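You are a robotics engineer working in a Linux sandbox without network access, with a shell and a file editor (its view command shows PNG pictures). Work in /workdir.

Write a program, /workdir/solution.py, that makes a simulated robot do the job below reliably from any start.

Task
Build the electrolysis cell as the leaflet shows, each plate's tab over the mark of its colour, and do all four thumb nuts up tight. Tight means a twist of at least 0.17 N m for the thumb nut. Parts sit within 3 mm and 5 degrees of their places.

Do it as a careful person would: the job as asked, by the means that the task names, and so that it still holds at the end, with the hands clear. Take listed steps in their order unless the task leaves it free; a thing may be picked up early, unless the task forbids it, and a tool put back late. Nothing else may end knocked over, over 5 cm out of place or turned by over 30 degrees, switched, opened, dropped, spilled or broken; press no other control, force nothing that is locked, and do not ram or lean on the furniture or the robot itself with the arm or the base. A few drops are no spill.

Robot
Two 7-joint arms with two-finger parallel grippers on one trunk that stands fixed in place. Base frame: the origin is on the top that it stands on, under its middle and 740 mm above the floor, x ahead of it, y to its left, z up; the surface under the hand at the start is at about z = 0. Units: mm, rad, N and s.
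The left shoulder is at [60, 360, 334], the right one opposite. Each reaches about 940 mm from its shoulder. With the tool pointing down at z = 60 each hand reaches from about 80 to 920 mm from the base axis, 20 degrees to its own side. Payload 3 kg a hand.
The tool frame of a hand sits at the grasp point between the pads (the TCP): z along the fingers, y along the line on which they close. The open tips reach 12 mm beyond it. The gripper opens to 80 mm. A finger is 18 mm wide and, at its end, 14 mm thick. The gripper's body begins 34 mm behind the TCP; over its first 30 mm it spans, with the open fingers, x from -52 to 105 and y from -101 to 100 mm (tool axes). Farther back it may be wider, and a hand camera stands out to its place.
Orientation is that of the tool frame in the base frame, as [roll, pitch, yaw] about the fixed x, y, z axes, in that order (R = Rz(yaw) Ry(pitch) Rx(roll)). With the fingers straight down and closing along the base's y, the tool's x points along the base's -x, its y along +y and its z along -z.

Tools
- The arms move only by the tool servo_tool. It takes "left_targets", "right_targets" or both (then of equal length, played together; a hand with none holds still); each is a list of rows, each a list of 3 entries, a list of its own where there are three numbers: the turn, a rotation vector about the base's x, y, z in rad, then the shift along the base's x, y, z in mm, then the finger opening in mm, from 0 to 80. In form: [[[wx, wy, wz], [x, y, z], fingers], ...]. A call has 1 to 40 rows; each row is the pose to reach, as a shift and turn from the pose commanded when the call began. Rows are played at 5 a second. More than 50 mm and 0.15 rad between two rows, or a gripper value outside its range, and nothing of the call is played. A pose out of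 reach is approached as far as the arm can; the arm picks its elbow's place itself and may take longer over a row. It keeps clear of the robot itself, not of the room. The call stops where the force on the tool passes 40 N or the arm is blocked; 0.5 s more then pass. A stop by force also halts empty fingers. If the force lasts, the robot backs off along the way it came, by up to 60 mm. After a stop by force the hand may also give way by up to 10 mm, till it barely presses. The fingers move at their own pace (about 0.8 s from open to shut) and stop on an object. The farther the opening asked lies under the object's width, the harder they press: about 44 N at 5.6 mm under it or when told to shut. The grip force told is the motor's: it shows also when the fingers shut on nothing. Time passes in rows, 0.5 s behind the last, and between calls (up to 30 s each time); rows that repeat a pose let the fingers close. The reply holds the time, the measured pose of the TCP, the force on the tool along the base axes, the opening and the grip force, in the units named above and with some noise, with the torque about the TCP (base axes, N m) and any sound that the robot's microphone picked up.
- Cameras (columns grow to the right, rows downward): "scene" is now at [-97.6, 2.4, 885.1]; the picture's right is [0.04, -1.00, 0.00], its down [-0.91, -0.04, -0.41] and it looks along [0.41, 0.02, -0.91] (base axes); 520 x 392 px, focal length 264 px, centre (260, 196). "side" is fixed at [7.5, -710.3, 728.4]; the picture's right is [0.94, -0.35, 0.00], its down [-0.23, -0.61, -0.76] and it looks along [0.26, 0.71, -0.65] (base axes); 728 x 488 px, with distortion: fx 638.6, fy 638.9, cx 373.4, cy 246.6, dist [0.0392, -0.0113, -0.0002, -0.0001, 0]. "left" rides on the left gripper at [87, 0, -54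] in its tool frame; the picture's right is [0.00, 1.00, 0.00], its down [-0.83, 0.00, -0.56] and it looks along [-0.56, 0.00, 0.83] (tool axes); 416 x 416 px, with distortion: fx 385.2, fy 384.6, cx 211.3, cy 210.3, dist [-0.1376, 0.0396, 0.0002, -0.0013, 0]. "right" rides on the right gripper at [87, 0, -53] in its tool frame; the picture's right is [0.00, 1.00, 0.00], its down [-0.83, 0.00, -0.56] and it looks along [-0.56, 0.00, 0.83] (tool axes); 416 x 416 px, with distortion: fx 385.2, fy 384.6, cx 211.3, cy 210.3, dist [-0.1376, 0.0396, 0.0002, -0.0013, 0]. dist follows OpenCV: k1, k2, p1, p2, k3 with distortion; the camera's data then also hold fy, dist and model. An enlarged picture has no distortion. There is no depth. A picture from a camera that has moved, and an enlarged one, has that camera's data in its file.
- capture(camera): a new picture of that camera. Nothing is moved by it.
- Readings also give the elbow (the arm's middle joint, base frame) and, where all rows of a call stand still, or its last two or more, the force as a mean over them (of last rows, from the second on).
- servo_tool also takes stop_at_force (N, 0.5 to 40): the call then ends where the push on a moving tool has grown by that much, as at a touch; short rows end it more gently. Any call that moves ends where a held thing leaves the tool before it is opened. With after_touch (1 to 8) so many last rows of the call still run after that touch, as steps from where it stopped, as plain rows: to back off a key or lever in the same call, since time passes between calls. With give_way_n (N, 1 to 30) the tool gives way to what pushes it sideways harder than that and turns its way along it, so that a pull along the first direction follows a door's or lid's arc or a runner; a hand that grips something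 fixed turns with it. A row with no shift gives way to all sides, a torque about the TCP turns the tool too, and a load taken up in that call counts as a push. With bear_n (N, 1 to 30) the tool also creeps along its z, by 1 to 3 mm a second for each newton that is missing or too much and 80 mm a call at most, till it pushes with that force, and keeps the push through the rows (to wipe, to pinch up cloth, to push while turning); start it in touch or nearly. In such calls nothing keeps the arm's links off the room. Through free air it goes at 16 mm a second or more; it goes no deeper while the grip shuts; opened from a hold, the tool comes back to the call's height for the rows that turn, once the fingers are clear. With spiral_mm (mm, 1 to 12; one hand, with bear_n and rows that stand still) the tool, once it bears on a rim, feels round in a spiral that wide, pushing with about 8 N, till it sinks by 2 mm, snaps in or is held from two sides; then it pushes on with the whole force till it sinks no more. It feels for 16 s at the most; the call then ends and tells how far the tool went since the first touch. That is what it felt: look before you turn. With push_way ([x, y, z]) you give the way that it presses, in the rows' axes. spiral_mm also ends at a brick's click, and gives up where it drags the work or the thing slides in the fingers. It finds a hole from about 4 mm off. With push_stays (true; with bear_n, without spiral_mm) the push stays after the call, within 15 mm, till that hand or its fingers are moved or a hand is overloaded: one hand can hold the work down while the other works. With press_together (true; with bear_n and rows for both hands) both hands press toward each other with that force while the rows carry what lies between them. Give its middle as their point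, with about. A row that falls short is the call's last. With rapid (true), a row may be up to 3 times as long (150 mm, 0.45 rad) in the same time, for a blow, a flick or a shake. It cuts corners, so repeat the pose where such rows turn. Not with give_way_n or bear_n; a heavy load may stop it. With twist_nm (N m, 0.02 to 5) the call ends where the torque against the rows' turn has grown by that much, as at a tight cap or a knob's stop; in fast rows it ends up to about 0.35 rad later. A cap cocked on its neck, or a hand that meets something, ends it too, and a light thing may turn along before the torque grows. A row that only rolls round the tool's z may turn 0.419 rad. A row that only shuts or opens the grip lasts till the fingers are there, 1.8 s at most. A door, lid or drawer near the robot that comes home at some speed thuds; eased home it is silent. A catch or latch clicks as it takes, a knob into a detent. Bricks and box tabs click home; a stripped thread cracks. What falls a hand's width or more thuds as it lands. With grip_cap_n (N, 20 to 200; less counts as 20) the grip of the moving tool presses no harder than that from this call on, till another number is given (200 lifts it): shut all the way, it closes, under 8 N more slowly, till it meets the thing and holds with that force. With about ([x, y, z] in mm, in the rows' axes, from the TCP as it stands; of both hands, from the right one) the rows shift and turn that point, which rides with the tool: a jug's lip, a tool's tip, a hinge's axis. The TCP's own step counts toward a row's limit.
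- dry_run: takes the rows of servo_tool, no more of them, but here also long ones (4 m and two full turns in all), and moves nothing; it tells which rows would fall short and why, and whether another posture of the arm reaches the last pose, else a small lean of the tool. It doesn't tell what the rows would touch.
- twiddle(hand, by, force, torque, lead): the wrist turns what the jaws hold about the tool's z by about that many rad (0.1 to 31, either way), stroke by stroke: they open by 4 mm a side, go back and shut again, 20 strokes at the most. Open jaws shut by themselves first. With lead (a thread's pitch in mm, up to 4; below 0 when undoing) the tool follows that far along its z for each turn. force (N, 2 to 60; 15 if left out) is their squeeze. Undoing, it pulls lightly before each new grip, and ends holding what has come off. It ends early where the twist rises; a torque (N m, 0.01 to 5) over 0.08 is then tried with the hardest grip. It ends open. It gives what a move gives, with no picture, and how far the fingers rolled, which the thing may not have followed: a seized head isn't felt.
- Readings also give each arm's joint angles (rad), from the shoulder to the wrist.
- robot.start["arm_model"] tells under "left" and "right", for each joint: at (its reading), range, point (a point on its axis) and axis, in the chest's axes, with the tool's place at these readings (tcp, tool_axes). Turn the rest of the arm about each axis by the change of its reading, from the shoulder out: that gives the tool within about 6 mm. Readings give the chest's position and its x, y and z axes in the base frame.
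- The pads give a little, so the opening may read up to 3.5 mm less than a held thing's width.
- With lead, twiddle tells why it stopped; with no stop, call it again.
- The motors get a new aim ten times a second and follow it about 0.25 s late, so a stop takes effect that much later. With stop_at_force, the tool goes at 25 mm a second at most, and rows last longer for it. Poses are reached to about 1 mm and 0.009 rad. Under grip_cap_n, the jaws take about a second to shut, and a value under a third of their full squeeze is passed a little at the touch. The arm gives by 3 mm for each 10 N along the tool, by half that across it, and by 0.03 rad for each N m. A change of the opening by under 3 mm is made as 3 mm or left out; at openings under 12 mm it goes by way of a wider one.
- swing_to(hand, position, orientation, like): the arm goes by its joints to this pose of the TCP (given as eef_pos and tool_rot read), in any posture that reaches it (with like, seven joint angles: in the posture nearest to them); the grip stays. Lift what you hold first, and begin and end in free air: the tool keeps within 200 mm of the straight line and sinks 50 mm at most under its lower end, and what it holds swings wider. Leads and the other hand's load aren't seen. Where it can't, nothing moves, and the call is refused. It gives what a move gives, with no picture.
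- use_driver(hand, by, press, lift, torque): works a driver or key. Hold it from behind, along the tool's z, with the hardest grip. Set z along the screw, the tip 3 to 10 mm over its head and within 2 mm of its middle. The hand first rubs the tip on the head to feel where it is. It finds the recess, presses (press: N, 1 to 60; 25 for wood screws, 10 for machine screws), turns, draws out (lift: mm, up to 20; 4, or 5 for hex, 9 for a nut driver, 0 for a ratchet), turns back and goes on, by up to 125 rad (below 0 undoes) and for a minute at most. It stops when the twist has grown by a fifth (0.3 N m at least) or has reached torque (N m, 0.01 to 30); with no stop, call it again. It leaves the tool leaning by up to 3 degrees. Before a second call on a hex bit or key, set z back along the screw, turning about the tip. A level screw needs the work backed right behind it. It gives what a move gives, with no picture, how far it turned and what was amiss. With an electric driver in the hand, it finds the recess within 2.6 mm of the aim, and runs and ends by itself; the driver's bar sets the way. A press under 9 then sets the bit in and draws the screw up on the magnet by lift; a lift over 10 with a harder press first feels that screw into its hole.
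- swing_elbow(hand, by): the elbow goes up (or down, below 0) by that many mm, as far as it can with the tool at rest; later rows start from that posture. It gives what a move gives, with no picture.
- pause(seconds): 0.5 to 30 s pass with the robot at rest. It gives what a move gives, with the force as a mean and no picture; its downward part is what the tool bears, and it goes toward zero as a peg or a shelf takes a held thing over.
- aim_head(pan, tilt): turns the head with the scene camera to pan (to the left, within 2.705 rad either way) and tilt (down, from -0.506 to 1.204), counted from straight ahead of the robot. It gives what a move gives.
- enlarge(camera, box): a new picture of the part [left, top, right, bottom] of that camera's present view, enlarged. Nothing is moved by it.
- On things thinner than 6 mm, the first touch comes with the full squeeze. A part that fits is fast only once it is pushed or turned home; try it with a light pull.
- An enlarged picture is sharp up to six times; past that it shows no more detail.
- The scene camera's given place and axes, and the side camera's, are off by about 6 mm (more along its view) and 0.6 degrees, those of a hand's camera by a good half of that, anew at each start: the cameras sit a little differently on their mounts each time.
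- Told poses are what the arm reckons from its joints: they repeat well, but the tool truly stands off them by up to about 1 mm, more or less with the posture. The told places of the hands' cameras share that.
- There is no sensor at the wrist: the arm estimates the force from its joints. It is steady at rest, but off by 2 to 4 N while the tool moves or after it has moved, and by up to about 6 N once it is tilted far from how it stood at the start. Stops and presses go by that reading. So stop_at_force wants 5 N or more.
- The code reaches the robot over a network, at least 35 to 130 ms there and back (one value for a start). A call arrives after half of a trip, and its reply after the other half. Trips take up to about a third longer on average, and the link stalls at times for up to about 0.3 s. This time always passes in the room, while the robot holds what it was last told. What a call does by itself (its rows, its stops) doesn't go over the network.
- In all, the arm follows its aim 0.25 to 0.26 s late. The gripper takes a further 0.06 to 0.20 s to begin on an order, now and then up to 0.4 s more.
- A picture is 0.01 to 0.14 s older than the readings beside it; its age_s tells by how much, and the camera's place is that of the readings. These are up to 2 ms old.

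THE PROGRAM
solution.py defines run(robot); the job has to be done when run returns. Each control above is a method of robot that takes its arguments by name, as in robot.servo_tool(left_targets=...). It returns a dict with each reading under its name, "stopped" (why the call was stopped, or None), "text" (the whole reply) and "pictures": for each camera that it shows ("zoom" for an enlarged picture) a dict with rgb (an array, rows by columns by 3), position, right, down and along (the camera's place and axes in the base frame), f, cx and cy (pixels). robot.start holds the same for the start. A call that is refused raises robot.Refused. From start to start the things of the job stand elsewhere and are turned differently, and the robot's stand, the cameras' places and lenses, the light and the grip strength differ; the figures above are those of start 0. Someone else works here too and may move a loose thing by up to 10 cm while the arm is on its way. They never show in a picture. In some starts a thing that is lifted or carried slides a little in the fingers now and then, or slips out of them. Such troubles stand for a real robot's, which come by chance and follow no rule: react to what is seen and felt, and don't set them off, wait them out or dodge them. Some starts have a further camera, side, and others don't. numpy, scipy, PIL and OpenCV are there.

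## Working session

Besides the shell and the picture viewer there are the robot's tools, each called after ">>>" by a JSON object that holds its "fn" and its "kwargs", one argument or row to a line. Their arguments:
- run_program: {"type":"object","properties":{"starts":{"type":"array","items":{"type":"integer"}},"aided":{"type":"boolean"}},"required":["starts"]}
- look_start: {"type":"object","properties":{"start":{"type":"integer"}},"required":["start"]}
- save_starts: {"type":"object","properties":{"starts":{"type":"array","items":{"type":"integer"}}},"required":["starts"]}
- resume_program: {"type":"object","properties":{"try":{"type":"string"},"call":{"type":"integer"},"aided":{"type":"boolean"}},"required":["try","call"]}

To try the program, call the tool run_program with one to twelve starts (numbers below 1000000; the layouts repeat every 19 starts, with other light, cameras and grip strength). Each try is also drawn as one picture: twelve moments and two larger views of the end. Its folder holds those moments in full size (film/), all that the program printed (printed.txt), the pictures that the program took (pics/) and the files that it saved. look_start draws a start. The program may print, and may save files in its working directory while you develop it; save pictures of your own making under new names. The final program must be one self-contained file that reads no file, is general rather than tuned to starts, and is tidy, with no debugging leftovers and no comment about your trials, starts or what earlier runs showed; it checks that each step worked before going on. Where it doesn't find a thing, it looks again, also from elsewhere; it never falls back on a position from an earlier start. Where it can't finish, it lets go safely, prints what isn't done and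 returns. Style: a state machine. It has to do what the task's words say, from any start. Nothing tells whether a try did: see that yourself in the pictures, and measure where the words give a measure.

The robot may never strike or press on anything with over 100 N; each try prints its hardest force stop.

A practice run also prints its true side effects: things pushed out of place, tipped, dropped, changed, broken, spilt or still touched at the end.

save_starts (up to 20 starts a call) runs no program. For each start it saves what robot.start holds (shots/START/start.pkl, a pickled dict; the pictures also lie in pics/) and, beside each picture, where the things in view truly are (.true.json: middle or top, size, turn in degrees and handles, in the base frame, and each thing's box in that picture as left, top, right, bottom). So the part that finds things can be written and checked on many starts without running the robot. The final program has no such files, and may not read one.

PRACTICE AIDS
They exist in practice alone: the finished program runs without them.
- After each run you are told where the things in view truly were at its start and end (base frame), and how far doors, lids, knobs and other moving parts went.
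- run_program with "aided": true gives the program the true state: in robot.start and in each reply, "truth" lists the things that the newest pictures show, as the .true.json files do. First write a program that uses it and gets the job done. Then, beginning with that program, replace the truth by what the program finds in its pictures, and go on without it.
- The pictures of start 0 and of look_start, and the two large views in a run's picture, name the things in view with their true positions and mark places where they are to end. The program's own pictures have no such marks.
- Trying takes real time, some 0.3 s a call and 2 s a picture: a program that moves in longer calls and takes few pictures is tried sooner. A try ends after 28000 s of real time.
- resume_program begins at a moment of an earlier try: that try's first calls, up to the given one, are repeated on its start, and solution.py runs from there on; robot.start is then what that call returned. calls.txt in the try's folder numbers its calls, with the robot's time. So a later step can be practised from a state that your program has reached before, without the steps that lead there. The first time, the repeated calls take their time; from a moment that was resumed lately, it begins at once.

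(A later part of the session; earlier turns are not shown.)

```bash
cd /workdir/dev; cat m2_arms.py m3_shapes.py
```

```text
class Arms:
    """The robot's controls, in terms of poses."""

    def __init__(self, robot, room):
        self.robot, self.room, self.reading = robot, room, robot.start
        self.opening = {hand: 80.0 for hand in HANDS}
        self.aim = {hand: self.tool(hand) for hand in HANDS}

    def call(self, control, **arguments):
        try:
            reply = getattr(self.robot, control)(**arguments)
        except self.robot.Refused as refusal:
            raise Refusal(f"{control} was refused: {refusal}") from refusal
        if "left_eef_pos" in reply:
            self.reading = reply
        return reply

    def tool(self, hand):
        T = pose(self.reading[f"{hand}_eef_pos"])
        T[:3, :3] = Rotation.from_euler("xyz", self.reading[f"{hand}_tool_rot"]).as_matrix()
        return T

    def joints(self, hand):
        return np.array(self.reading[f"{hand}_joint angles"], float)

    def width(self, hand):
        return self.reading[f"{hand}_gripper_width"]

    def drive(self, hand, control, goal, arguments):
        """Calls a control that moves the hand, and keeps track of the pose that the arm is told to hold."""
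        reply = self.call(control, **arguments)
        tool, stopped = self.tool(hand), reply["stopped"]
        arrived = goal is not None and stopped is None and apart(tool, goal)[0] < 2.5
        self.aim[hand] = between(goal, tool, 0.3) if arrived else tool
        if "left the tool" in (stopped or ""):
            raise Trouble("the part slipped out of the fingers")
        return stopped

    def play(self, hand, rows, goal=None, **options):
        """Plays rows that lead to the goal; tells why they were stopped, or None."""
        return self.drive(hand, "servo_tool", goal, {f"{hand}_targets": rows, **options})

    def rows(self, hand, goal, step=45.0):
        """The rows of a straight move from the present pose."""
        tool = self.aim[hand]
        shift, turn = goal[:3, 3] - tool[:3, 3], turn_of(goal @ inverse(tool))
        count = min(38, max(1, math.ceil(np.linalg.norm(shift) / step), math.ceil(np.linalg.norm(turn) / 0.14)))
        return [[(turn * n / count).tolist(), (shift * n / count).tolist(), self.opening[hand]]
                for n in range(1, count + 1)]

    def still(self, hand, count):
        return [[[0, 0, 0], [0, 0, 0], self.opening[hand]]] * count

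    def slide(self, hand, goal, step=45.0, **options):
        """Moves straight toward the goal; tells what stopped the move, or None."""
        return self.play(hand, self.rows(hand, goal, step), goal, **options)

    def move(self, hand, goal, step=45.0, **options):
        """Moves straight to the goal through what should be free air."""
        stopped = self.slide(hand, goal, step, **options)
        if stopped or apart(self.tool(hand), goal)[0] > 6:
            raise Trouble(f"the {hand} hand did not get where it should: {stopped or 'it fell short'}")

    def settle(self, hand, goal, tolerance):
        """Corrects the tool's pose until it is that near the goal, as far as the arm allows."""
        for _ in range(4):
            distance, angle = apart(self.tool(hand), goal)
            if distance < tolerance and angle < tolerance / 50:
                break
            self.move(hand, goal)

    def fingers(self, hand, opening, **options):
        self.opening[hand] = float(np.clip(opening, 0, 80))
        self.play(hand, self.still(hand, 1), self.aim[hand], **options)

    def swing(self, hand, q):
        T = tool_poses(hand, q)[0]
        stopped = self.drive(hand, "swing_to", None, dict(
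            hand=hand, position=T[:3, 3].tolist(), orientation=euler_of(T), like=q.tolist()))
        if stopped:
            raise Trouble(f"the {hand} arm was stopped on its way: {stopped}")

    def travel(self, hand, q):
        """Brings the arm to a posture through free air."""
        goal, barred = tool_poses(hand, q)[0], []
        distance, angle = apart(self.tool(hand), goal)
        end = self.room.glide(hand, self.joints(hand), goal, travelling=True) if distance < 200 and angle < 0.8 else None
        if end is not None and abs(end - q).max() < 0.25:
            return self.move(hand, goal)
        while len(barred) < 5:
            for stop in self.room.route(hand, self.joints(hand), q, self.joints(OTHER[hand]), barred):
                try:
                    self.swing(hand, stop)
                except Refusal:
                    barred.append((self.joints(hand), stop))
                    break
            else:
                return
        raise Trouble(f"the {hand} arm finds no way")

    def rise(self, hand, height=130.0):
        """Lifts the tool out of whatever it is among, toward that height."""
        missing = height - self.tool(hand)[2, 3]
        if missing > 40:
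            self.slide(hand, moved(self.tool(hand), (0, 0, 35)), step=12)
            missing -= 35
        q = self.room.above(hand, self.joints(hand), missing) if missing > 10 else None
        if q is not None:
            self.slide(hand, tool_poses(hand, q)[0], step=30)

    def park(self, hands=HANDS):
        for hand in hands:
            if apart(self.tool(hand), tool_poses(hand, PARKED)[0])[0] > 15:
                self.rise(hand)
                self.travel(hand, PARKED)

    def engage(self, hand, q):
        """Brings one arm to a posture, with the other one out of its way."""
        self.park([OTHER[hand]])
        self.travel(hand, q)

    def retreat(self, reach, distance):
        """Draws the tool back the way it came and up to the posture above."""
        self.move(reach.hand, moved(self.aim[reach.hand], -distance * reach.way), step=12)
        self.slide(reach.hand, tool_poses(reach.hand, reach.high)[0], step=30)


# ---------------------------------------------------------------- what the things look like

PLAIN, RED, YELLOW, BLUE, DARK, TINT = range(6)


@dataclass
class Box:
    pose: np.ndarray
    half: np.ndarray

    def at(self, T):
        return Box(T @ self.pose, self.half)

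    def grown(self, margin):
        return Box(self.pose, self.half + margin)

    def corners(self):
        return carry(self.pose, np.array(list(itertools.product((-1, 1), repeat=3))) * self.half)

    def wires(self):
        """Points along the twelve edges."""
        lines = []
        for axis, a, b in itertools.product(range(3), (-1, 1), (-1, 1)):
            steps = np.linspace(-1, 1, 2 + int(self.half[axis] / 1.5))
            lines.append(np.roll(np.c_[steps, a + 0 * steps, b + 0 * steps], axis, 1))
        return carry(self.pose, np.concatenate(lines) * self.half)


def box(x, y, z):
    """The box over these three ranges."""
    ranges = np.array([x, y, z], float)
    return Box(pose(ranges.mean(1)), abs(ranges[:, 1] - ranges[:, 0]) / 2)


def crossings(starts, ways, solid):
    """Where lines enter and leave a box, in units of their ways."""
    starts = (starts - solid.pose[:3, 3]) @ solid.pose[:3, :3]
    ways = ways @ solid.pose[:3, :3] + 1e-9
    a, b = (-solid.half - starts) / ways, (solid.half - starts) / ways
    return np.minimum(a, b).max(-1), np.maximum(a, b).min(-1)


def hidden(eye, points, boxes):
    """Which points lie behind one of the boxes."""
    behind = np.zeros(len(points), bool)
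    for solid in boxes:
        enter, leave = crossings(eye, points - eye, solid)
        behind |= (enter < leave) & (enter < 1) & (leave > 0)
    return behind


@dataclass
class Hold:
    """A portion of a part that the fingers can close on along its y."""
    solid: Box
    bite: float                 # how far the fingertips reach past its top
    offsets: tuple = (0,)       # the places along its x
    cost: float = 0.0


ALONG_THE_SIDES = (0, -8, 8, -17, 17, -27, 27)


class Shape:
    """A thing's edges, colours, bulk and holds in its own frame."""

    def __init__(self, name, turns=2, squeeze=30):
        self.name, self.turns, self.squeeze = name, turns, squeeze
        self.holds = []
        self.boxes, self.covers = [], []    # its bulk, and what of it hides its own edges
        self.rims = np.zeros((0, 7))    # x, y, lowest z, highest z, outward x, outward y, colour
        self.posts = np.zeros((0, 8))   # a point on a cylinder's axis, the axis, radius, colour
        self.spots = np.zeros((0, 4))   # a point and its colour; a negative one is absent there

    def rim(self, xy, outward, z, colour):
        count = len(xy)
        rows = np.c_[xy, np.tile(z, (count, 1)), np.broadcast_to(outward, (count, 2)), np.full(count, colour)]
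        self.rims = np.r_[self.rims, rows]

    def spot(self, xs, ys, z, colour):
        self.spots = np.r_[self.spots, [(x, y, z, colour) for x in xs for y in ys]]

    def slab(self, x, y, z, colour=PLAIN, spacing=4.5, solid=True):
        corners = np.array([(x[0], y[0]), (x[1], y[0]), (x[1], y[1]), (x[0], y[1])], float)
        for a, b in zip(corners, np.roll(corners, -1, 0)):
            length = np.linalg.norm(b - a)
            along = (b - a) / length
            steps = np.linspace(2, length - 2, max(1, round(length / spacing)))
            self.rim(a + steps[:, None] * along, (along[1], -along[0]), z, colour)
        if solid:
            self.boxes.append(box(x, y, z))

    def circle(self, x, y, radius, z, colour=PLAIN, count=12, hole=True):
        angles = np.arange(count) * math.tau / count
        ring = np.c_[np.cos(angles), np.sin(angles)]
        self.rim((x, y) + radius * ring, -ring if hole else ring, z, colour)

    def ring_of_spots(self, radius, z, colour, count=8):
        for angle in np.arange(count) * math.tau / count:
            self.spot([radius * math.cos(angle)], [radius * math.sin(angle)], z, colour)

    def post(self, a, b, radius, count, colour=PLAIN):
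        axis = np.subtract(b, a) / math.dist(a, b)
        self.posts = np.r_[self.posts, [(*p, *axis, radius, colour) for p in np.linspace(a, b, count)]]

    def bulk(self, T):
        return [solid.at(T) for solid in self.boxes]

    def edges(self, eye):
        """The edges that show from the eye: points, tangents, outward ways, colours and weights."""
        rims, posts = self.rims, self.posts
        near, far = (rims[:, 3], rims[:, 2]) if eye[2] > 0 else (rims[:, 2], rims[:, 3])
        sight = eye - np.c_[rims[:, :2], near]
        facing = (sight[:, :2] * rims[:, 4:6]).sum(1)
        crease = facing * abs(near - far) > 0.007 * (sight ** 2).sum(1)
        outward = np.c_[rims[:, 4:6], 0 * near]
        tangent = np.cross((0, 0, 1), outward)
        side = np.cross(posts[:, 3:6], eye - posts[:, :3])
        side /= np.linalg.norm(side, axis=1, keepdims=True)
        groups = [(np.c_[rims[:, :2], np.where(facing > 0, far, near)], tangent, outward, rims[:, 6], 1 + 0 * near),
                  (np.c_[rims[:, :2], near][crease], tangent[crease], outward[crease],
                   np.full(crease.sum(), PLAIN), np.full(crease.sum(), 0.4))]
        groups += [(posts[:, :3] + s * posts[:, 6:7] * side, posts[:, 3:6], s * side, posts[:, 7], np.ones(len(posts)))
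                   for s in (-1, 1)]
        columns = [np.concatenate(column) for column in zip(*groups)]
        shown = ~hidden(eye, columns[0], self.covers)
        return [column[shown] for column in columns]


PIN_X, ROD_X, ROD_Y = 37.0, 26.0, 40.0
PLATE_TOP, STACK_FOOT, PIN_TOP, ROD_TOP = 12.0, 30.0, 60.0, 80.0
RODS = [(ROD_X, ROD_Y), (-ROD_X, -ROD_Y), (ROD_X, -ROD_Y), (-ROD_X, ROD_Y)]
SLOTS = [(-95, -65), (0, -75), (95, -75), (-95, 75), (0, 75)]


def sheet_shape(name, thickness, colour=PLAIN, tab=None):
    shape, z = Shape(name, 1 if tab else 2, squeeze=20), (-thickness / 2, thickness / 2)
    shape.slab((-46, 46), (-28, 28), z, colour)
    shape.holds.append(Hold(shape.boxes[0], 10, ALONG_THE_SIDES))
    for x in (-PIN_X, PIN_X):
        shape.circle(x, 0, 3.6, (z[1], z[1]), count=8)
    if colour != PLAIN:
        shape.spot((-40, -27, 27, 40), (-22, -10, 10, 22), z[1], colour)
        shape.spot((-13, 0, 13), (-23.5, 23.5), z[1], colour)
    if tab:
        shape.slab((46, 70), (-8, 8), z, tab, spacing=3)
        shape.spot((50, 54, 58, 62, 66), (-4, 0, 4), z[1], tab)
        shape.spot((38, 50, 58, 66, 77), (-15, 15), z[1], -tab)
        shape.spot((-20, 0, 20, 40, 77), (0,), z[1], -tab)
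    return shape


def gasket_shape():
    shape = sheet_shape("gasket", 3, RED)
    shape.circle(0, 0, 19, (-1.5, 1.5), RED, count=28)
    shape.ring_of_spots(12, 1.5, -RED)
    shape.spot((-54, 54), (-20, 0, 20), 1.5, -RED)
    shape.spot((-30, 0, 30), (-35, 35), 1.5, -RED)
    wall = box((-9, 9), (17, 46), (-1.5, 1.5))      # between its window and its end
    shape.holds += [Hold(wall.at(flat(0, 0, 0, s * math.pi / 2)), 6.5, cost=1.5) for s in (-1, 1)]
    return shape


def membrane_shape():
    shape = sheet_shape("membrane frame", 4)
    shape.circle(0, 0, 19, (1.2, 1.2), YELLOW, count=28, hole=False)
    for radius, colour in ((7, YELLOW), (15, YELLOW), (24, -YELLOW)):
        shape.ring_of_spots(radius, 2, colour)
    return shape


def block_shape():
    shape = Shape("top block")
    shape.slab((-46, 46), (-28, 28), (-9, 9))
    shape.holds.append(Hold(shape.boxes[0], 16, ALONG_THE_SIDES))
    for s in (-1, 1):
        shape.circle(s * PIN_X, 0, 3.6, (9, 9), count=8)
        shape.post((s * 52, s * 17, 0), (s * 59, s * 17, 0), 3.0, 4)
        shape.boxes.append(box((s * 46, s * 61), (s * 13, s * 21), (-4, 4)))
    shape.spot((-40, -20, 0, 20, 40), (-21, 0, 21), 9, TINT)
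    shape.spot((-40, -20, 0, 20, 40), (-37, 37), 0, -TINT)
    shape.spot((-55, 55), (-17, 0, 17), 0, -TINT)
    return shape


def bar_shape():
    shape = Shape("clamp bar")
    shape.slab((-50, 50), (-8, 8), (-4, 4), BLUE, spacing=3.5)
    faces = box((-50, 50), (-4, 4), (-8, 8)).at(pose(turn=(math.pi / 2, 0, 0)))
    shape.holds += [Hold(shape.boxes[0], 7, ALONG_THE_SIDES), Hold(faces, 5, cost=1.0)]
    for x in (-ROD_Y, ROD_Y):
        shape.circle(x, 0, 3.6, (4, 4), count=8)
    shape.spot((-46, -32, -20, -7, 7, 20, 32, 46), (-4.5, 4.5), 4, BLUE)
    shape.spot((-42, -21, 0, 21, 42), (-17, 17), 0, -BLUE)
    shape.spot((-59, 59), (-3, 3), 0, -BLUE)
    return shape


def nut_shape():
    """A knurled wheel on a collar."""
    shape = Shape("thumb nut", turns=0)
    shape.circle(0, 0, 11.9, (-2.5, 7.5), YELLOW, count=32, hole=False)
    shape.circle(0, 0, 6.5, (-7.5, -7.5), YELLOW, count=12, hole=False)
    shape.circle(0, 0, 3.2, (7.5, 7.5), count=12)
    shape.post((0, 0, -1), (0, 0, 6), 12.1, 3, YELLOW)
    shape.post((0, 0, -6), (0, 0, -4), 6.5, 2, YELLOW)
    shape.ring_of_spots(7.5, 5, YELLOW)
    shape.ring_of_spots(19, 2, -YELLOW)
    for yaw in np.arange(4) * math.pi / 4:
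        shape.boxes += [box((-r, r), (-0.41 * r, 0.41 * r), z).at(flat(0, 0, 0, yaw))
                        for r, z in ((11, (-2.5, 7.5)), (6, (-7.5, -2.5)))]
    shape.covers = [solid.grown(-0.4) for solid in shape.boxes[::2]]
    across = box((-5, 5), (-12, 12), (-2.5, 7.5))
    shape.holds = [Hold(across.at(flat(0, 0, 0, n * math.pi / 12)), 12.5) for n in range(12)]
    return shape


def cell_shape():
    shape = Shape("cell base", turns=1)
    shape.slab((-79.3, 79.3), (-59.3, 59.3), (0, PLATE_TOP), spacing=12)
    for x, colour in (((53.15, 76.85), BLUE), ((-76.85, -53.15), RED)):
        shape.slab(x, (-12.85, 36.85), (12.2, 12.2), colour, spacing=2.5, solid=False)
        shape.spot(np.linspace(*x, 5)[1:-1], (-8, 0, 8, 16), 12.2, colour)
        shape.spot(np.linspace(*x, 5)[1:-1], (-21, 45), 12.2, -colour)
    shape.covers = [box((-46, 46), (-28, 28), (PLATE_TOP, STACK_FOOT))]
    shape.boxes += shape.covers
    for s in (-1, 1):
        shape.boxes.append(box((s * 46, s * 61), (s * 13, s * 21), (17, 25)))
        shape.boxes.append(box((s * PIN_X - 2.5, s * PIN_X + 2.5), (-2.5, 2.5), (STACK_FOOT, PIN_TOP)))
    for x, y in RODS:
        shape.post((x, y, 20), (x, y, 77), 2.9, 10)
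        shape.boxes.append(box((x - 2.7, x + 2.7), (y - 2.7, y + 2.7), (PLATE_TOP, ROD_TOP)))
    return shape


def tray_shape(name, half_x, half_y):
    shape = Shape(name, turns=1)
    shape.slab((-half_x, half_x), (-half_y, half_y), (0, 4), spacing=8)
    for inset, colour in ((8, TINT), (-10, -TINT)):
        x, y = half_x - inset, half_y - inset
        shape.spot(np.linspace(-x, x, 7), (-y, y), 4, colour)
        shape.spot((-x, x), np.linspace(-y, y, 7), 4, colour)
    return shape


def sheet_tray_shape():
    shape = tray_shape("sheet tray", 135, 135)
    for (x, y), side in itertools.product(SLOTS, (-27.5, 27.5)):
        shape.slab((x - 20, x + 20), (y + side - 3, y + side + 3), (4, 18), spacing=8)
    return shape


def bar_tray_shape():
    shape = tray_shape("bar tray", 80, 110)
    for x in (-52, -8):
        shape.slab((x - 3, x + 3), (-60, 60), (4, 14), spacing=8)
    shape.boxes += [box((53.5, 58.5), (y - 2.5, y + 2.5), (4, 16)) for y in (-75, -25, 25, 75)]
    return shape


def leaflet_shape():
    """The leaning board: its frame lies on the middle of its foot, with x toward the wall."""
    shape = Shape("leaflet", turns=1)
    side, slope = LEAFLET_WIDTH / 2, math.atan2(LEAFLET_HEIGHT, LEAFLET_DEPTH)
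    shape.post((0, 5 - side, 2), (0, side - 5, 2), 0, 30)
    for y in (-side, side):
        shape.post((4, y, 7), (LEAFLET_DEPTH - 4, y, LEAFLET_HEIGHT - 3), 0, 20)
    board = box((0, math.hypot(LEAFLET_DEPTH, LEAFLET_HEIGHT)), (-side, side), (-2, 2))
    shape.boxes = [board.at(pose(turn=(0, -slope, 0)))]
    return shape


GASKET, MEMBRANE, BLOCK, BAR, NUT = gasket_shape(), membrane_shape(), block_shape(), bar_shape(), nut_shape()
ANODE, CATHODE = sheet_shape("anode plate", 3, DARK, RED), sheet_shape("cathode plate", 3, tab=BLUE)
CELL, SHEET_TRAY, BAR_TRAY, LEAFLET = cell_shape(), sheet_tray_shape(), bar_tray_shape(), leaflet_shape()
```

```bash
cd /workdir/dev; cat m4_sight.py
```

```text
# ---------------------------------------------------------------- seeing

WAYS = 8
UNKNOWN = 0.4
FREE = (50, 50, 20, 0.6, 0.6, 0.6)
STANDING = (50, 50, 4, 0.004, 0.004, 0.6)
LEVEL = (50, 50, 0.1, 0.001, 0.001, 0.6)
FIXTURES = (CELL, SHEET_TRAY, BAR_TRAY, LEAFLET)


def ramp(value, low, high):
    return np.clip((value - low) / (high - low), 0, 1)


def colours(rgb):
    """How well each pixel fits each colour, in the order PLAIN, RED, YELLOW, BLUE, DARK, TINT."""
    light = np.log(np.maximum(rgb, 0) + 10)
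    a, b = light[..., 0] - light[..., 1], light[..., 1] - light[..., 2]
    return np.stack([0 * a, ramp(a - 0.4 * np.maximum(b, 0), 0.2, 0.5), ramp(b - abs(a), 0.06, 0.26),
                     ramp(-a - b, 0.4, 0.8), ramp(-light.max(-1), -4.4, -3.95), ramp(-a - b, -0.01, 0.11)], -1)


class Camera:
    """What is learnt about a camera: how it sits on its mount, and how it shows the table's grey."""

    def __init__(self):
        self.mount, self.grey = np.eye(4), None


def told_pose(picture):
    T = pose(picture["position"])
    T[:3, :3] = Rotation.from_matrix(np.array([picture[axis] for axis in ("right", "down", "along")]).T).as_matrix()
    return T


class View:
    """Pictures from one place, joined into one without distortion or colour cast."""

    def __init__(self, camera, pictures, blocks=(), focal=None, told=None):
        first = pictures[0]
        self.camera, self.blocks, self.focal = camera, list(blocks), focal or first["f"]
        self.told = told_pose(first) if told is None else told
        spans = [(np.array([(0, 0), p["rgb"].shape[1::-1]]) - (p["cx"], p["cy"])) * self.focal / p["f"] for p in pictures]
        margin = 10 if "dist" in first else 0
        self.centre = margin - np.min(spans, (0, 1)) - 0.5
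        size = tuple(int(n) for n in np.max(spans, (0, 1)) + self.centre + margin + 1)
        wanted = np.array([[self.focal, 0, self.centre[0]], [0, self.focal, self.centre[1]], [0, 0, 1]])
        total, weights = 0, 0
        for p in pictures:
            lens = np.array([[p["f"], 0, p["cx"] - 0.5], [0, p.get("fy", p["f"]), p["cy"] - 0.5], [0, 0, 1]])
            u, v = cv2.initUndistortRectifyMap(lens, np.array(p.get("dist", np.zeros(5)), float), None, wanted,
                                               size, cv2.CV_32FC1)
            rows, columns = p["rgb"].shape[:2]
            weight = np.clip(np.minimum.reduce([u, v, columns - 1 - u, rows - 1 - v]), 0, 40)[..., None]
            total += weight * cv2.remap(p["rgb"].astype(np.float32), u, v, cv2.INTER_CUBIC, None, cv2.BORDER_REPLICATE)
            weights += weight
        self.known = np.pad(weights[1:-1, 1:-1, 0] > 1.5, 1)
        rgb = cv2.GaussianBlur(total / np.maximum(weights, 1e-3), (0, 0), 0.6)
        if camera.grey is None:
            pixels = rgb[::3, ::3][self.known[::3, ::3]]
            camera.grey = np.median(pixels[pixels.sum(1) > np.percentile(pixels.sum(1), 40)], 0)
        self.rgb = rgb * np.float32(160 / camera.grey)
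        self.grain = 0.8 + float(np.median(np.linalg.norm(self.rgb[2::3, ::3] - self.rgb[:-2:3, ::3], axis=2)))
        self.layers = {}

    @property
    def pose(self):
        return self.told @ self.camera.mount

    @property
    def eye(self):
        return self.pose[:3, 3]

    def without(self, blocks):
        """The same view, blind where these boxes are."""
        view = copy.copy(self)
        view.blocks, view.layers = self.blocks + list(blocks), {}
        return view

    def project(self, points):
        T = self.pose
        seen = (points - T[:3, 3]) @ T[:3, :3]
        return seen[..., :2] / np.maximum(seen[..., 2:], 1.0) * self.focal + self.centre

    def shows(self, points, blocks=()):
        column, row = np.round(self.project(points)).astype(int).T
        rows, columns = self.known.shape
        inside = self.known[np.clip(row, 0, rows - 1), np.clip(column, 0, columns - 1)]
        return inside & ~hidden(self.eye, points, self.blocks + list(blocks))

    def maps(self, shrink):
        """The picture, shrunk, as layers: edges by their way, then colours, then their absence."""
        if shrink not in self.layers:
            rows, columns = np.array(self.known.shape) // shrink
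            small, known = (cv2.resize(np.float32(image[:rows * shrink, :columns * shrink]), (columns, rows),
                                       interpolation=cv2.INTER_AREA) for image in (self.rgb, self.known))
            light = np.log(np.maximum(small, 0) + 25)
            dx, dy = cv2.Sobel(light, -1, 1, 0, scale=0.125), cv2.Sobel(light, -1, 0, 1, scale=0.125)
            straight, slanted = (cv2.GaussianBlur(t.sum(2), (0, 0), 0.7) for t in (dx * dx - dy * dy, 2 * dx * dy))
            layers = []
            for angle in np.arange(WAYS) * math.tau / WAYS:
                edge = np.sqrt(np.maximum(0, straight * math.cos(angle) + slanted * math.sin(angle) -
                                          0.5 * np.hypot(straight, slanted)))
                layers.append(edge / (edge + 0.015))
            tints = list(np.moveaxis(colours(small), -1, 0))
            layers = np.array(layers + tints + [1 - tint for tint in tints], np.float32)
            pixels = (np.stack(np.meshgrid(range(columns), range(rows)), -1) + 0.5) * shrink - 0.5
            far = carry(self.pose, 2000 * np.dstack([(pixels - self.centre) / self.focal, np.ones((rows, columns))]))
            blind = (known < 1) | hidden(self.eye, far.reshape(-1, 3), self.blocks).reshape(rows, columns)
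            blind[[0, -1]] = blind[:, [0, -1]] = True
            layers[:, cv2.dilate(np.uint8(blind), None) > 0] = UNKNOWN
            self.layers[shrink] = layers
        return self.layers[shrink]


def grid(centre, reach, step):
    """Points on a level grid around the centre."""
    reach = np.broadcast_to(reach, 2)
    x, y = np.meshgrid(*(np.arange(-(r // step), r // step + 1) * step for r in reach))
    return np.c_[x.ravel(), y.ravel(), np.zeros(x.size)] + centre


def scan(shape, view, turned, places, cell=2.5):
    """How well the shape, turned like this, fits the view at each of the places."""
    middle = places.mean(0)
    shrink = max(1, round(cell * view.focal / np.linalg.norm(middle - view.eye)))
    layers = view.maps(shrink)
    R, camera = turned[:3, :3], view.pose
    points, tangents, _, _, weights = shape.edges((view.eye - middle) @ R)
    picked = np.flatnonzero(weights == 1)
    picked = picked[::max(1, len(picked) // 40)]
    points, tangents = points[picked] @ R.T, tangents[picked] @ R.T
    along = view.project(middle + points + tangents) - view.project(middle + points)
    layer = np.round(np.arctan2(along[:, 0], -along[:, 1]) * WAYS / math.pi).astype(int) % WAYS
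    colour = shape.spots[:, 3].astype(int)
    layer = np.r_[layer, WAYS + np.where(colour > 0, colour, TINT + 1 - colour)]
    shares = np.r_[np.full(len(points), 1 / len(points)), np.full(len(colour), 1 / max(1, len(colour)))]
    offsets = np.float32(np.r_[points, shape.spots[:, :3] @ R.T] @ camera[:3, :3])
    origins = np.float32((places - camera[:3, 3]) @ camera[:3, :3])
    scale = np.float32(view.focal / shrink) / np.maximum(origins[:, None, 2] + offsets[:, 2], 1)
    column, row = (np.clip((origins[:, None, k] + offsets[:, k]) * scale + float(view.centre[k] + 0.5) / shrink,
                           0, layers.shape[2 - k] - 1).astype(np.int32) for k in (0, 1))
    return layers[layer, row, column] @ np.float32(shares / shares.sum())


def match(shape, T, view, reach, blocks=()):
    """Finds the shape's edges within reach pixels: points, their normals, offsets, weights, qualities."""
    points, tangents, outward, colour, weights = shape.edges(carry(inverse(T), view.eye))
    shown = view.shows(carry(T, points), blocks)
    if not shown.any():
        return np.zeros((0, 3)), np.zeros((0, 2)), np.zeros(0), np.zeros(0), np.zeros(0)
    points, tangents, outward, colour, weights = (a[shown] for a in (points, tangents, outward, colour, weights))
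    at = view.project(carry(T, points))
    along = view.project(carry(T, points + tangents)) - at
    length = np.linalg.norm(along, axis=1, keepdims=True) + 1e-9
    normal = along[:, ::-1] * (1, -1) / length
    normal *= np.where(((view.project(carry(T, points + outward)) - at) * normal).sum(1) < 0, -1, 1)[:, None]
    steps = np.arange(-2 * math.ceil(reach) - 5, 2 * math.ceil(reach) + 6) / 2
    profile = 0
    for k in (-1, -0.5, 0, 0.5, 1):
        line = at + k * along * np.clip(1.0, 1.2 / length, 3 / length)
        samples = np.float32(line[:, None] + steps[:, None] * normal[:, None])
        profile += cv2.remap(view.rgb, samples[..., 0], samples[..., 1], cv2.INTER_LINEAR) / 5
    step = np.linalg.norm(profile[:, 2:] - profile[:, :-2], axis=2)
    before, here, after = step[:, 3:-5], step[:, 4:-4], step[:, 5:-3]
    tint = np.take_along_axis(colours(profile), colour.astype(int)[:, None, None], 2)[..., 0]
    gate = np.where(colour[:, None] == PLAIN, 1, 0.3 + 0.7 * ramp(tint[:, :-10] - tint[:, 10:], 0, 0.5))
    quality = ((here >= before) & (here > after)) * gate * here ** 2 / (here ** 2 + view.grain ** 2)
    steps = steps[5:-5]
    best = (quality * here ** 0.3 * np.exp(-0.7 * (steps / reach) ** 2)).argmax(1)
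    before, here, after, quality = (a[np.arange(len(best)), best] for a in (before, here, after, quality))
    offset = steps[best] + np.clip(0.25 * (before - after) / np.minimum(before - 2 * here + after, -1e-6), -0.5, 0.5)
    return points, normal, offset, weights, quality


def twist_between(A, B):
    step = inverse(A) @ B
    return np.r_[step[:3, 3], turn_of(step)]


def fit(shape, start, views, slack=FREE, reach=6.0, blocks=(), calibrate=False):
    """The pose near start that lays the shape's edges on those in the views, and how well it does.

    slack: how far it may stray from start, along and about its own axes. With calibrate, the
    camera's place on its mount is fitted too.
    """
    T, camera = start.copy(), views[0].camera
    stiffness = 1 / np.r_[slack, (4, 4, 4, 0.015, 0.015, 0.015)] ** 2
    count = 12 if calibrate else 6
    for share in (1, 0.8, 0.55, 0.35, 0.2, 0.1, 0, 0):
        rows, misses, trusts, spreads = [], [], [], []
        for view in views:
            pixels = max(1.5, share * reach * view.focal / np.linalg.norm(view.eye - T[:3, 3]))
            points, normal, offset, weights, quality = match(shape, T, view, pixels, blocks)
            relative = inverse(view.pose) @ T
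            seen = carry(relative, points)
            pull = np.c_[normal, -(normal * seen[:, :2]).sum(1) / seen[:, 2]] * view.focal / seen[:, 2:]
            own = pull @ relative[:3, :3]
            rows.append(np.c_[own, np.cross(points, own), -pull, -np.cross(seen, pull)][:, :count])
            misses.append(offset)
            trusts.append(weights * quality)
            spreads.append(np.full(len(offset), 0.35 * pixels))
        rows, misses, trusts, spreads = (np.concatenate(a) for a in (rows, misses, trusts, spreads))
        strayed = np.r_[twist_between(start, T), twist_between(np.eye(4), camera.mount)]
        change = np.zeros(count)
        for _ in range(4):
            weighted = rows.T * trusts / (spreads ** 2 + (misses - rows @ change) ** 2) / 3
            change = np.linalg.solve(weighted @ rows + np.diag(stiffness[:count]),
                                     weighted @ misses - (stiffness * strayed)[:count])
        T = T @ pose(change[:3], change[3:6])
        if calibrate:
            camera.mount = camera.mount @ pose(change[6:9], change[9:])
    return T, agreement(shape, T, views, blocks)


def agreement(shape, T, views, blocks=()):
    """From 0 to 1: how well the views bear out the shape's edges and colours at this pose."""
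    edges, spots = np.array([0.0, 12.0]), np.array([1.0, 3.0])
    for view in views:
        _, _, offset, weights, quality = match(shape, T, view, 2.0, blocks)
        edges += (weights * quality / (1 + offset ** 4)).sum(), weights.sum()
        points = carry(T, shape.spots[:, :3])
        shown = view.shows(points, blocks)
        column, row = np.round(view.project(points[shown])).astype(int).T
        colour = shape.spots[shown, 3].astype(int)
        tint = colours(view.rgb[row, column])[np.arange(len(colour)), abs(colour)]
        spots += np.where(colour > 0, tint, 1 - tint).sum(), len(colour)
    return edges[0] / edges[1] * (ramp(spots[0] / spots[1], 0.2, 0.8) if len(shape.spots) else 1)


def attitudes(shape):
    """The ways in which a thing may lie: flat first, then leaning."""
    if shape is NUT:
        turns = [(lean, 0, 0) for lean in (0.35, 0.84, math.pi / 2, math.pi)]
    elif shape is BAR:
        turns = [(0, 0.2, 0), (0, -0.2, 0), (0.6, 0, 0), (-0.6, 0, 0), (math.pi / 2, 0, 0)]
    elif shape in FIXTURES:
        turns = []
    else:
        turns = [(0.42, 0, 0), (-0.42, 0, 0), (0, 0.3, 0), (0, -0.3, 0)]
    return [pose()] + [pose(turn=turn) for turn in turns]


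def yaws_of(shape, around, spread, step):
    if not shape.turns:
        return np.array([around])
    count = int(min(spread, math.pi / shape.turns) / step)
    return around + np.arange(-count, count + 1) * step


def locate(shape, views, guess, reach, spread, heights=None):
    """The best pose within reach of the guess, turned from it by no more than spread, and its score."""
    places = np.concatenate([grid((*guess[:2, 3], z), reach, 3.0 if reach < 40 else 4.0)
                             for z in heights or [guess[2, 3]]])
    slack = STANDING if shape in FIXTURES else FREE
    fits = []
    for lean in attitudes(shape):
        yaws = yaws_of(shape, yaw_of(guess), spread, 0.03 if shape in FIXTURES else 0.1)
        if shape is NUT and tilt_of(lean) > 0.1:
            yaws = np.arange(12) * math.tau / 12
        turns = [flat(0, 0, 0, yaw) @ lean for yaw in yaws]
        scores = np.array([sum(scan(shape, view, turned, places) for view in views) for turned in turns])
        turn, place = np.unravel_index(scores.argmax(), scores.shape)
        fits.append(fit(shape, moved(turns[turn], places[place]), views, slack))
    T, _ = max(fits, key=lambda found: found[1] - 0.02 * (1 - found[0][2, 2]) - 0.03 * tilt_of(found[0]))
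    return fit(shape, T, views, slack, reach=2.0)


def search(shape, view, places, count, spread=math.pi):
    """Poses and scores of the likeliest things of this shape among the places, the best first."""
    yaws = yaws_of(shape, 0.0, spread, 0.2 if spread > 1 else 0.04)
    strips = np.array_split(places, 1 + len(places) // 2500)
    scores = np.array([np.concatenate([scan(shape, view, flat(0, 0, 0, yaw), strip, 3.5) for strip in strips])
                       for yaw in yaws])
    best, found = scores.max(0), []
    for _ in range(count):
        place = best.argmax()
        found.append(locate(shape, [view], flat(*places[place], yaws[scores[:, place].argmax()]), 12, min(0.3, spread / 4)))
        best[np.linalg.norm(places - places[place], axis=1) < 22] = 0
    found.sort(key=lambda entry: -entry[1])
    return [entry for n, entry in enumerate(found) if all(apart(entry[0], T)[0] > 12 for T, _ in found[:n])]


def best_fit(shape, starts, views, slack, reach, blocks=()):
    """The best of the fits from several starting poses."""
    T, _ = max((fit(shape, start, views, slack, reach, blocks) for start in starts), key=lambda found: found[1])
    return fit(shape, T, views, slack, 1.0, blocks)
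```

```bash
cd /workdir/dev; cat m5_plan.py
```

```text
# ---------------------------------------------------------------- planning grips

TIP = 12.0              # how far the fingertips reach beyond the TCP
TIP_GAP = 0.7           # what they keep free of a surface below them
LOW_LOOK, HOVER, HIGH_LOOK = 45.0, 25.0, 65.0
RELEASE = 8.0           # how far the fingers open to let a part go
DETOUR = 9.0            # the cost of setting a part down and taking it anew
DOWNWARD = np.array([0, 0, -1.0])
TABLE = box((-300, 1000), (-1000, 1000), (-50, 0))
PITCHES = (0, -0.2, 0.2, -0.35, 0.35, -0.47, 0.47, -0.6, 0.6)
DRAG = 60.0
STROKE = 3.6            # the turn of the wrist on a nut, where there is room for it
NUT_HELD = DOWN @ pose((0, 0, -7))
NUT_UPRIGHT = -0.994    # a held nut's axis along the tool's z, at the least
CAMERA_PLACE, CAMERA_SIGHT = np.array([87, 0, -54]), np.array([-0.45, 0, 0.893])


def gripper(tool, closed, opened):
    """The room that the gripper takes, with a margin, while the fingers go between two openings."""
    boxes = [box((-27, 27), (-103, 103), (-100, -31.5)), box((-34, 34), (-103, 103), (-100, -55)),
             box((-54, 0), (-24, 24), (-100, -43)), box((0, 80), (-10, 10), (-100, -55)),
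             Box(pose(CAMERA_PLACE, (0, -0.59, 0)), np.full(3, 16.0))]
    for side in (-1, 1):
        for x, thickness, z in ((10.5, 15, (-7, TIP + TIP_GAP)), (12, 22, (-20, -7)), (12, 29, (-32, -20))):
            boxes.append(box((-x, x), (side * (closed / 2 - 1), side * (opened / 2 + thickness)), z))
    return [solid.at(tool) for solid in boxes]


def corners_of(boxes):
    return np.concatenate([solid.corners() for solid in boxes])


def first_hit(points, way, boxes):
    """How far the points can go along the way before one of them enters a box."""
    nearest = math.inf
    for solid in boxes:
        enter, leave = crossings(points, way, solid)
        nearest = enter[enter < leave].min(initial=nearest)
    return nearest


class Clutter:
    """The things around a place."""

    def __init__(self, boxes, place, radius=170.0):
        self.boxes = [TABLE] + [b for b in boxes if off_slab(np.asarray(place), b.pose, b.half) < radius]
        points = np.concatenate([np.zeros((0, 3))] + [b.wires() for b in self.boxes[1:]])
        self.points = points[np.linalg.norm((points - place)[:, :2], axis=1) < radius]

    def leeway(self, boxes, way=DOWNWARD):
        """How far the boxes can go along the way; below 0 they have gone too far already."""
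        return min(first_hit(corners_of(boxes), way, self.boxes), first_hit(self.points, -way, boxes))


@dataclass
class Step:
    """A part of the cell and its seats in the cell's frame, which differ only by the part's symmetry."""
    shape: Shape
    seats: list
    guide_top: float    # the top of the pins or rods that it goes on
    highest: float      # how far above its seat they guide it well enough to let it go


def assembly():
    """The steps of the leaflet."""
    steps, foot = [], STACK_FOOT
    for shape, yaws in ((GASKET, (0, 1)), (ANODE, (1,)), (MEMBRANE, (0, 1)), (CATHODE, (0,)),
                        (GASKET, (0, 1)), (BLOCK, (0, 1))):
        half = shape.boxes[0].half[2]
        steps.append(Step(shape, [flat(0, 0, foot + half, yaw * math.pi) for yaw in yaws], PIN_TOP, PIN_TOP - 5 - foot))
        foot += 2 * half
    for x in (ROD_X, -ROD_X):
        steps.append(Step(BAR, [flat(x, 0, foot + 4, yaw * math.pi / 2) for yaw in (1, -1)], ROD_TOP, 9))
    for x, y in RODS:
        steps.append(Step(NUT, [flat(x, y, foot + 15.5, yaw * math.pi / 6) for yaw in range(12)], ROD_TOP, 1))
    return steps


def tidied(shape, T):
    """The same pose by the part's symmetry: face up, or for a nut with its y level."""
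    if shape is NUT:
        return T @ flat(0, 0, 0, math.atan2(T[2, 1], T[2, 0]))
    return T @ DOWN if T[2, 2] < 0 else T


@dataclass
class Reach:
    """A pose of a hand's tool, the way in which the tool comes to it, and the posture above it."""
    hand: str
    tool: np.ndarray
    cost: float
    way: np.ndarray = field(default_factory=DOWNWARD.copy)
    width: float = 0.0      # of the part between the fingers
    opening: float = 0.0    # of the fingers around it
    on_floor: bool = False
    high: np.ndarray = None

    def back(self, distance):
        return moved(self.tool, -distance * self.way)

    def alike(self, other):
        return (other is not None and self.hand == other.hand
                and math.dist(self.tool[:3, 3], other.tool[:3, 3]) < 25
                and (self.tool[:3, :3] * other.tool[:3, :3]).sum() > 1 + 2 * math.cos(0.25))


class Planner:
    """Chooses how parts are taken, put on the cell and set down."""

    def __init__(self, room, joints):
        self.room, self.joints = room, joints
        self.failed = []

    def cheapest(self, options, distance, extra=None, like=None):
        """The option that costs least with its posture, of those that the tool can draw back from.

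        Options like an earlier plan are favoured, and those like a failed one are shunned.
        """
        for option in options:
            option.cost += 2.5 * sum(option.alike(other) for other in self.failed) - 1.5 * option.alike(like)
        best = None
        for option in sorted(options, key=lambda entry: entry.cost):
            limit = best.cost - 0.1 if best else math.inf
            if option.cost >= limit:
                break
            q, cost = self.room.posture(option.hand, option.tool, self.joints(option.hand))
            cost += option.cost
            if extra and cost < limit:
                cost += extra(option, q)
            if cost >= limit:
                continue
            low = self.room.glide(option.hand, q, option.back(distance))
            high = None if low is None else self.room.above(option.hand, low, HIGH_LOOK)
            if high is not None:
                best = replace(option, cost=cost, high=high)
        return best

    def lookout(self, point, distance, hands=HANDS, shunned=()):
        """A hand and its posture for a look at the point from that far, unlike the shunned tool poses."""
        choices = []
        for hand, yaw, lean in itertools.product(hands, np.arange(12) * math.tau / 12, (0, -0.3, 0.3)):
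            tool = flat(0, 0, 0, yaw) @ DOWN @ pose(turn=(0, lean, 0))
            tool[:3, 3] = point - tool[:3, :3] @ (CAMERA_PLACE + distance * CAMERA_SIGHT)
            q, cost = self.room.posture(hand, tool, self.joints(hand), travelling=True)
            if not hidden(carry(tool, CAMERA_PLACE), point[None], LEAFLET.bulk(self.room.leaflet))[0]:
                choices.append((cost + abs(lean + 0.15) + sum(apart(tool, T)[1] < 1.2 for T in shunned) * 5, hand, q))
        cost, hand, q = min(choices, key=lambda choice: choice[0], default=(math.inf, None, None))
        return (hand, q) if cost < math.inf else None

    def circuit(self, hand, stations):
        """Postures for looks at the cell from these stations, turned to the side that suits the arm best."""
        rounds = [[self.room.posture(hand, flat(*self.room.cell[:3, 3], n * math.tau / 8) @ station @ DOWN, None, True)
                   for station in stations] for n in range(8)]
        best = min(rounds, key=lambda stops: sum(min(cost, 20) for _, cost in stops))
        return [q for q, _ in best if q is not None]

    def placing(self, step, hand, held, width, clutter, like=None):
        """How the hand, with the part at held in its frame, puts it on the cell; None if it can't."""
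        if held[2, 2] > (NUT_UPRIGHT if step.shape is NUT else -0.85):
            return None
        if step.shape is NUT:
            held = pose(held[:3, 3]) @ DOWN
        options = []
        for seat in step.seats:
            tool = self.room.cell @ seat @ inverse(held)
            lift = max(0, -clutter.leeway(gripper(tool, width, width + RELEASE)))
            if lift <= step.highest:
                options.append(Reach(hand, moved(tool, (0, 0, lift)), 0.04 * lift, width=width))
        return self.cheapest(options, HOVER, self.turning_cost if step.shape is NUT else None, like)

    def turning_cost(self, option, q):
        forth = self.room.roll_range(option.hand, q)[1]
        return math.inf if forth < 1.2 else 0.8 * max(0, STROKE - forth)

    def turning(self, step, like=None):
        """How a hand best takes a nut that is on its rod, to turn it on."""
        options = [Reach(hand, self.room.cell @ seat @ inverse(NUT_HELD), 0.0) for seat in step.seats for hand in HANDS]
        return self.cheapest(options, HOVER, self.turning_cost, like)

    def grips(self, shape, T, clutter):
        """The grips with which the fingers can close on the part at T."""
        for hold in shape.holds:
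            solid = hold.solid.at(T)
            along, closing = solid.pose[:3, :2].T
            if abs(closing[2]) > (0.25 if shape is NUT else 0.75):
                continue
            lines = [closing]
            if abs(closing[2]) > 0.03 and shape is not NUT:
                lines.append(closing * (1, 1, 0) / math.hypot(*closing[:2]))
            wires = solid.wires()
            for line, sign in itertools.product(lines, (1, -1)):
                side = np.cross(sign * line, DOWNWARD) / math.hypot(*line[:2])
                plumb = np.c_[side, sign * line, np.cross(side, sign * line)]
                up = T[:3, 2] @ plumb
                square = np.clip(math.atan2(-up[0], -up[2]), -0.8, 0.8)
                for pitch, offset in itertools.product([p for p in PITCHES if abs(p - square) > 0.05] + [square], hold.offsets):
                    tool = pose(solid.pose[:3, 3] + offset * along)
                    tool[:3, :3] = plumb @ pose(turn=(0, pitch, 0))[:3, :3]
                    askew = math.acos(np.clip(-tool[:3, 2] @ T[:3, 2], -1, 1)) + math.acos(min(1, line @ closing))
                    cost = hold.cost + 0.04 * abs(offset) + tilt_of(tool) + 3 * askew
                    yield from self.closing_on(wires, hold.bite, Reach("", tool, cost, way=plumb[:, 2]), clutter)

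    @staticmethod
    def closing_on(wires, bite, grip, clutter):
        """Centres the tool on a hold and lowers it as far as is good or the clutter lets it."""
        points = carry(inverse(grip.tool), wires)
        points = points[abs(points[:, 0]) < 8]
        low, high = points[:, 1].min(), points[:, 1].max()
        tops = [points[abs(points[:, 1] - y) < 0.9, 2].min() for y in (low, high)]
        bite = min(bite, max(4, bite - abs(tops[0] - tops[1]) / 2))
        tool = grip.tool @ pose((0, (low + high) / 2, max(tops) + bite - TIP))
        for play in (5, 2.5):
            opening = high - low + 2 * play
            short = max(0, -clutter.leeway(gripper(tool, high - low, opening), grip.way))
            if bite - short > 1.5 and opening < 79:
                cost = grip.cost + 0.15 * min(short, 8) + 1.5 / (bite - short) + 0.3 * (5 - play)
                yield replace(grip, tool=moved(tool, -short * grip.way), cost=cost, width=high - low,
                              opening=opening, on_floor=bite - short < 4)
            if not short:
                break

    def picking(self, step, T, boxes, cell_clutter, like=None):
        """The best grip on the part at T, with an eye to putting it on the cell; None if there is none."""
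        onward = {}

        def placing_cost(option, q):
            held = inverse(option.tool) @ T
            if step.shape is NUT and held[2, 2] < NUT_UPRIGHT:
                held = NUT_HELD
            key = (option.hand, *np.round(held[:3, 3] / 4), *np.round(held[:3, :3].ravel() * 12))
            if key not in onward:
                placing = self.placing(step, option.hand, held, option.width, cell_clutter)
                onward[key] = min(placing.cost, DETOUR - 1) if placing else DETOUR
            return onward[key]

        grips = self.grips(step.shape, T, Clutter(boxes, T[:3, 3]))
        return self.cheapest([replace(grip, hand=hand) for grip in grips for hand in HANDS], LOW_LOOK, placing_cost, like)

    def dragging(self, step, T, boxes, cell_clutter):
        """Where shut fingers press on a part that can't be gripped, and the shift that brings it clear."""
        clutter, half = Clutter(boxes, T[:3, 3], 220), step.shape.boxes[0].half
        shifts = sorted((flat(0, 0, 0, n * math.tau / 12)[:3, 0] * DRAG for n in range(12)),
                        key=lambda shift: np.linalg.norm(T[:3, 3] + shift - TABLE_MIDDLE))
        points = carry(T, [(x * half[0], y * half[1], half[2]) for x in (0, -0.7, 0.7) for y in (0, -0.6, 0.6)])
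        for shift in shifts[:7]:
            if min(clutter.leeway(step.shape.bulk(moved(T, share * shift))) for share in (0.3, 0.6, 1)) < -2.5:
                continue
            options = [Reach(hand, flat(*point, n * math.tau / 12) @ DOWN @ pose((0, 0, -TIP)),
                             0.03 * np.linalg.norm(point - T[:3, 3]))
                       for point in points for n in range(12) for hand in HANDS]

            def blocked(option, q):
                end = moved(option.tool, shift)
                leeway = min(clutter.leeway(gripper(tool, 2, 2)) for tool in (option.tool, end))
                return 0 if leeway > -1 and self.room.glide(option.hand, q, end) is not None else math.inf

            option = self.cheapest(options, LOW_LOOK, blocked)
            if option and self.picking(step, moved(T, shift), boxes, cell_clutter):
                return option, shift
        raise Trouble(f"the {step.shape.name} can be neither gripped nor dragged clear")

    @staticmethod
    def release_pose(shape, held, width):
        """The tool's pose over a flat top at the origin that lets the part go as level and low as can be."""
        up = (DOWN @ held)[:3, 2]
        lean, axis = math.acos(np.clip(up[2], -1, 1)), np.array([up[1], -up[0], 0]) / (math.hypot(*up[:2]) + 1e-9)
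        choices = []
        for angle in np.minimum(lean, np.arange(7) * 0.15):
            tool = pose(turn=angle * axis) @ DOWN
            tool = moved(tool, -(tool @ held)[:3, 3])
            part, fingers = (corners_of(boxes)[:, 2].min()
                             for boxes in (shape.bulk(tool @ held), gripper(tool, width, width + RELEASE)))
            fall = max(0, part - fingers)
            choices.append((0.1 * fall + (fall / 14) ** 4 - 3 * angle, moved(tool, (0, 0, fall - part))))
        return min(choices, key=lambda choice: choice[0])[1]

    def setting_down(self, step, hand, held, width, boxes, cell_clutter):
        """How to lay the held part on a free spot where it is easy to take, and how it will lie there."""
        shape = step.shape
        release = self.release_pose(shape, held, width)
        outline = corners_of(shape.boxes)
        half = abs(outline).max(0)
        level = flat(0, 0, half[2], yaw_of(release @ held))
        footprint = box((-half[0] - 12, half[0] + 12), (-half[1] - 24, half[1] + 24), (-half[2], half[2]))
        spots = grid((400, 0, 0), (210, 560), 35)
        here = tool_poses(hand, self.joints(hand))[0, :3, 3]
        spots = spots[np.argsort(np.linalg.norm(spots - here, axis=1) + np.linalg.norm(spots - TABLE_MIDDLE, axis=1))]
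        for spot in spots:
            clutter, options = Clutter(boxes, spot), []
            for yaw in np.arange(8) * math.tau / 8:
                place = flat(*spot, yaw)
                room_taken = footprint.at(place @ level)
                floor = -clutter.leeway([room_taken])
                even = all(first_hit(corner[None], DOWNWARD, clutter.boxes) + floor < 0.5
                           for corner in room_taken.corners()[::2]) and floor < 6
                tool = moved(place @ release, (0, 0, floor))
                if even and clutter.leeway(gripper(tool, width, width + RELEASE)) > -0.5:
                    options.append(Reach(hand, tool, 0.0, width=width))
            option = self.cheapest(options, LOW_LOOK)
            if option:
                lying = option.tool @ inverse(release) @ level
                again = self.picking(step, lying, boxes, cell_clutter)
                if again and again.cost < DETOUR:
                    return option, lying
        raise Trouble(f"there is no free spot to set the {shape.name} down")
```

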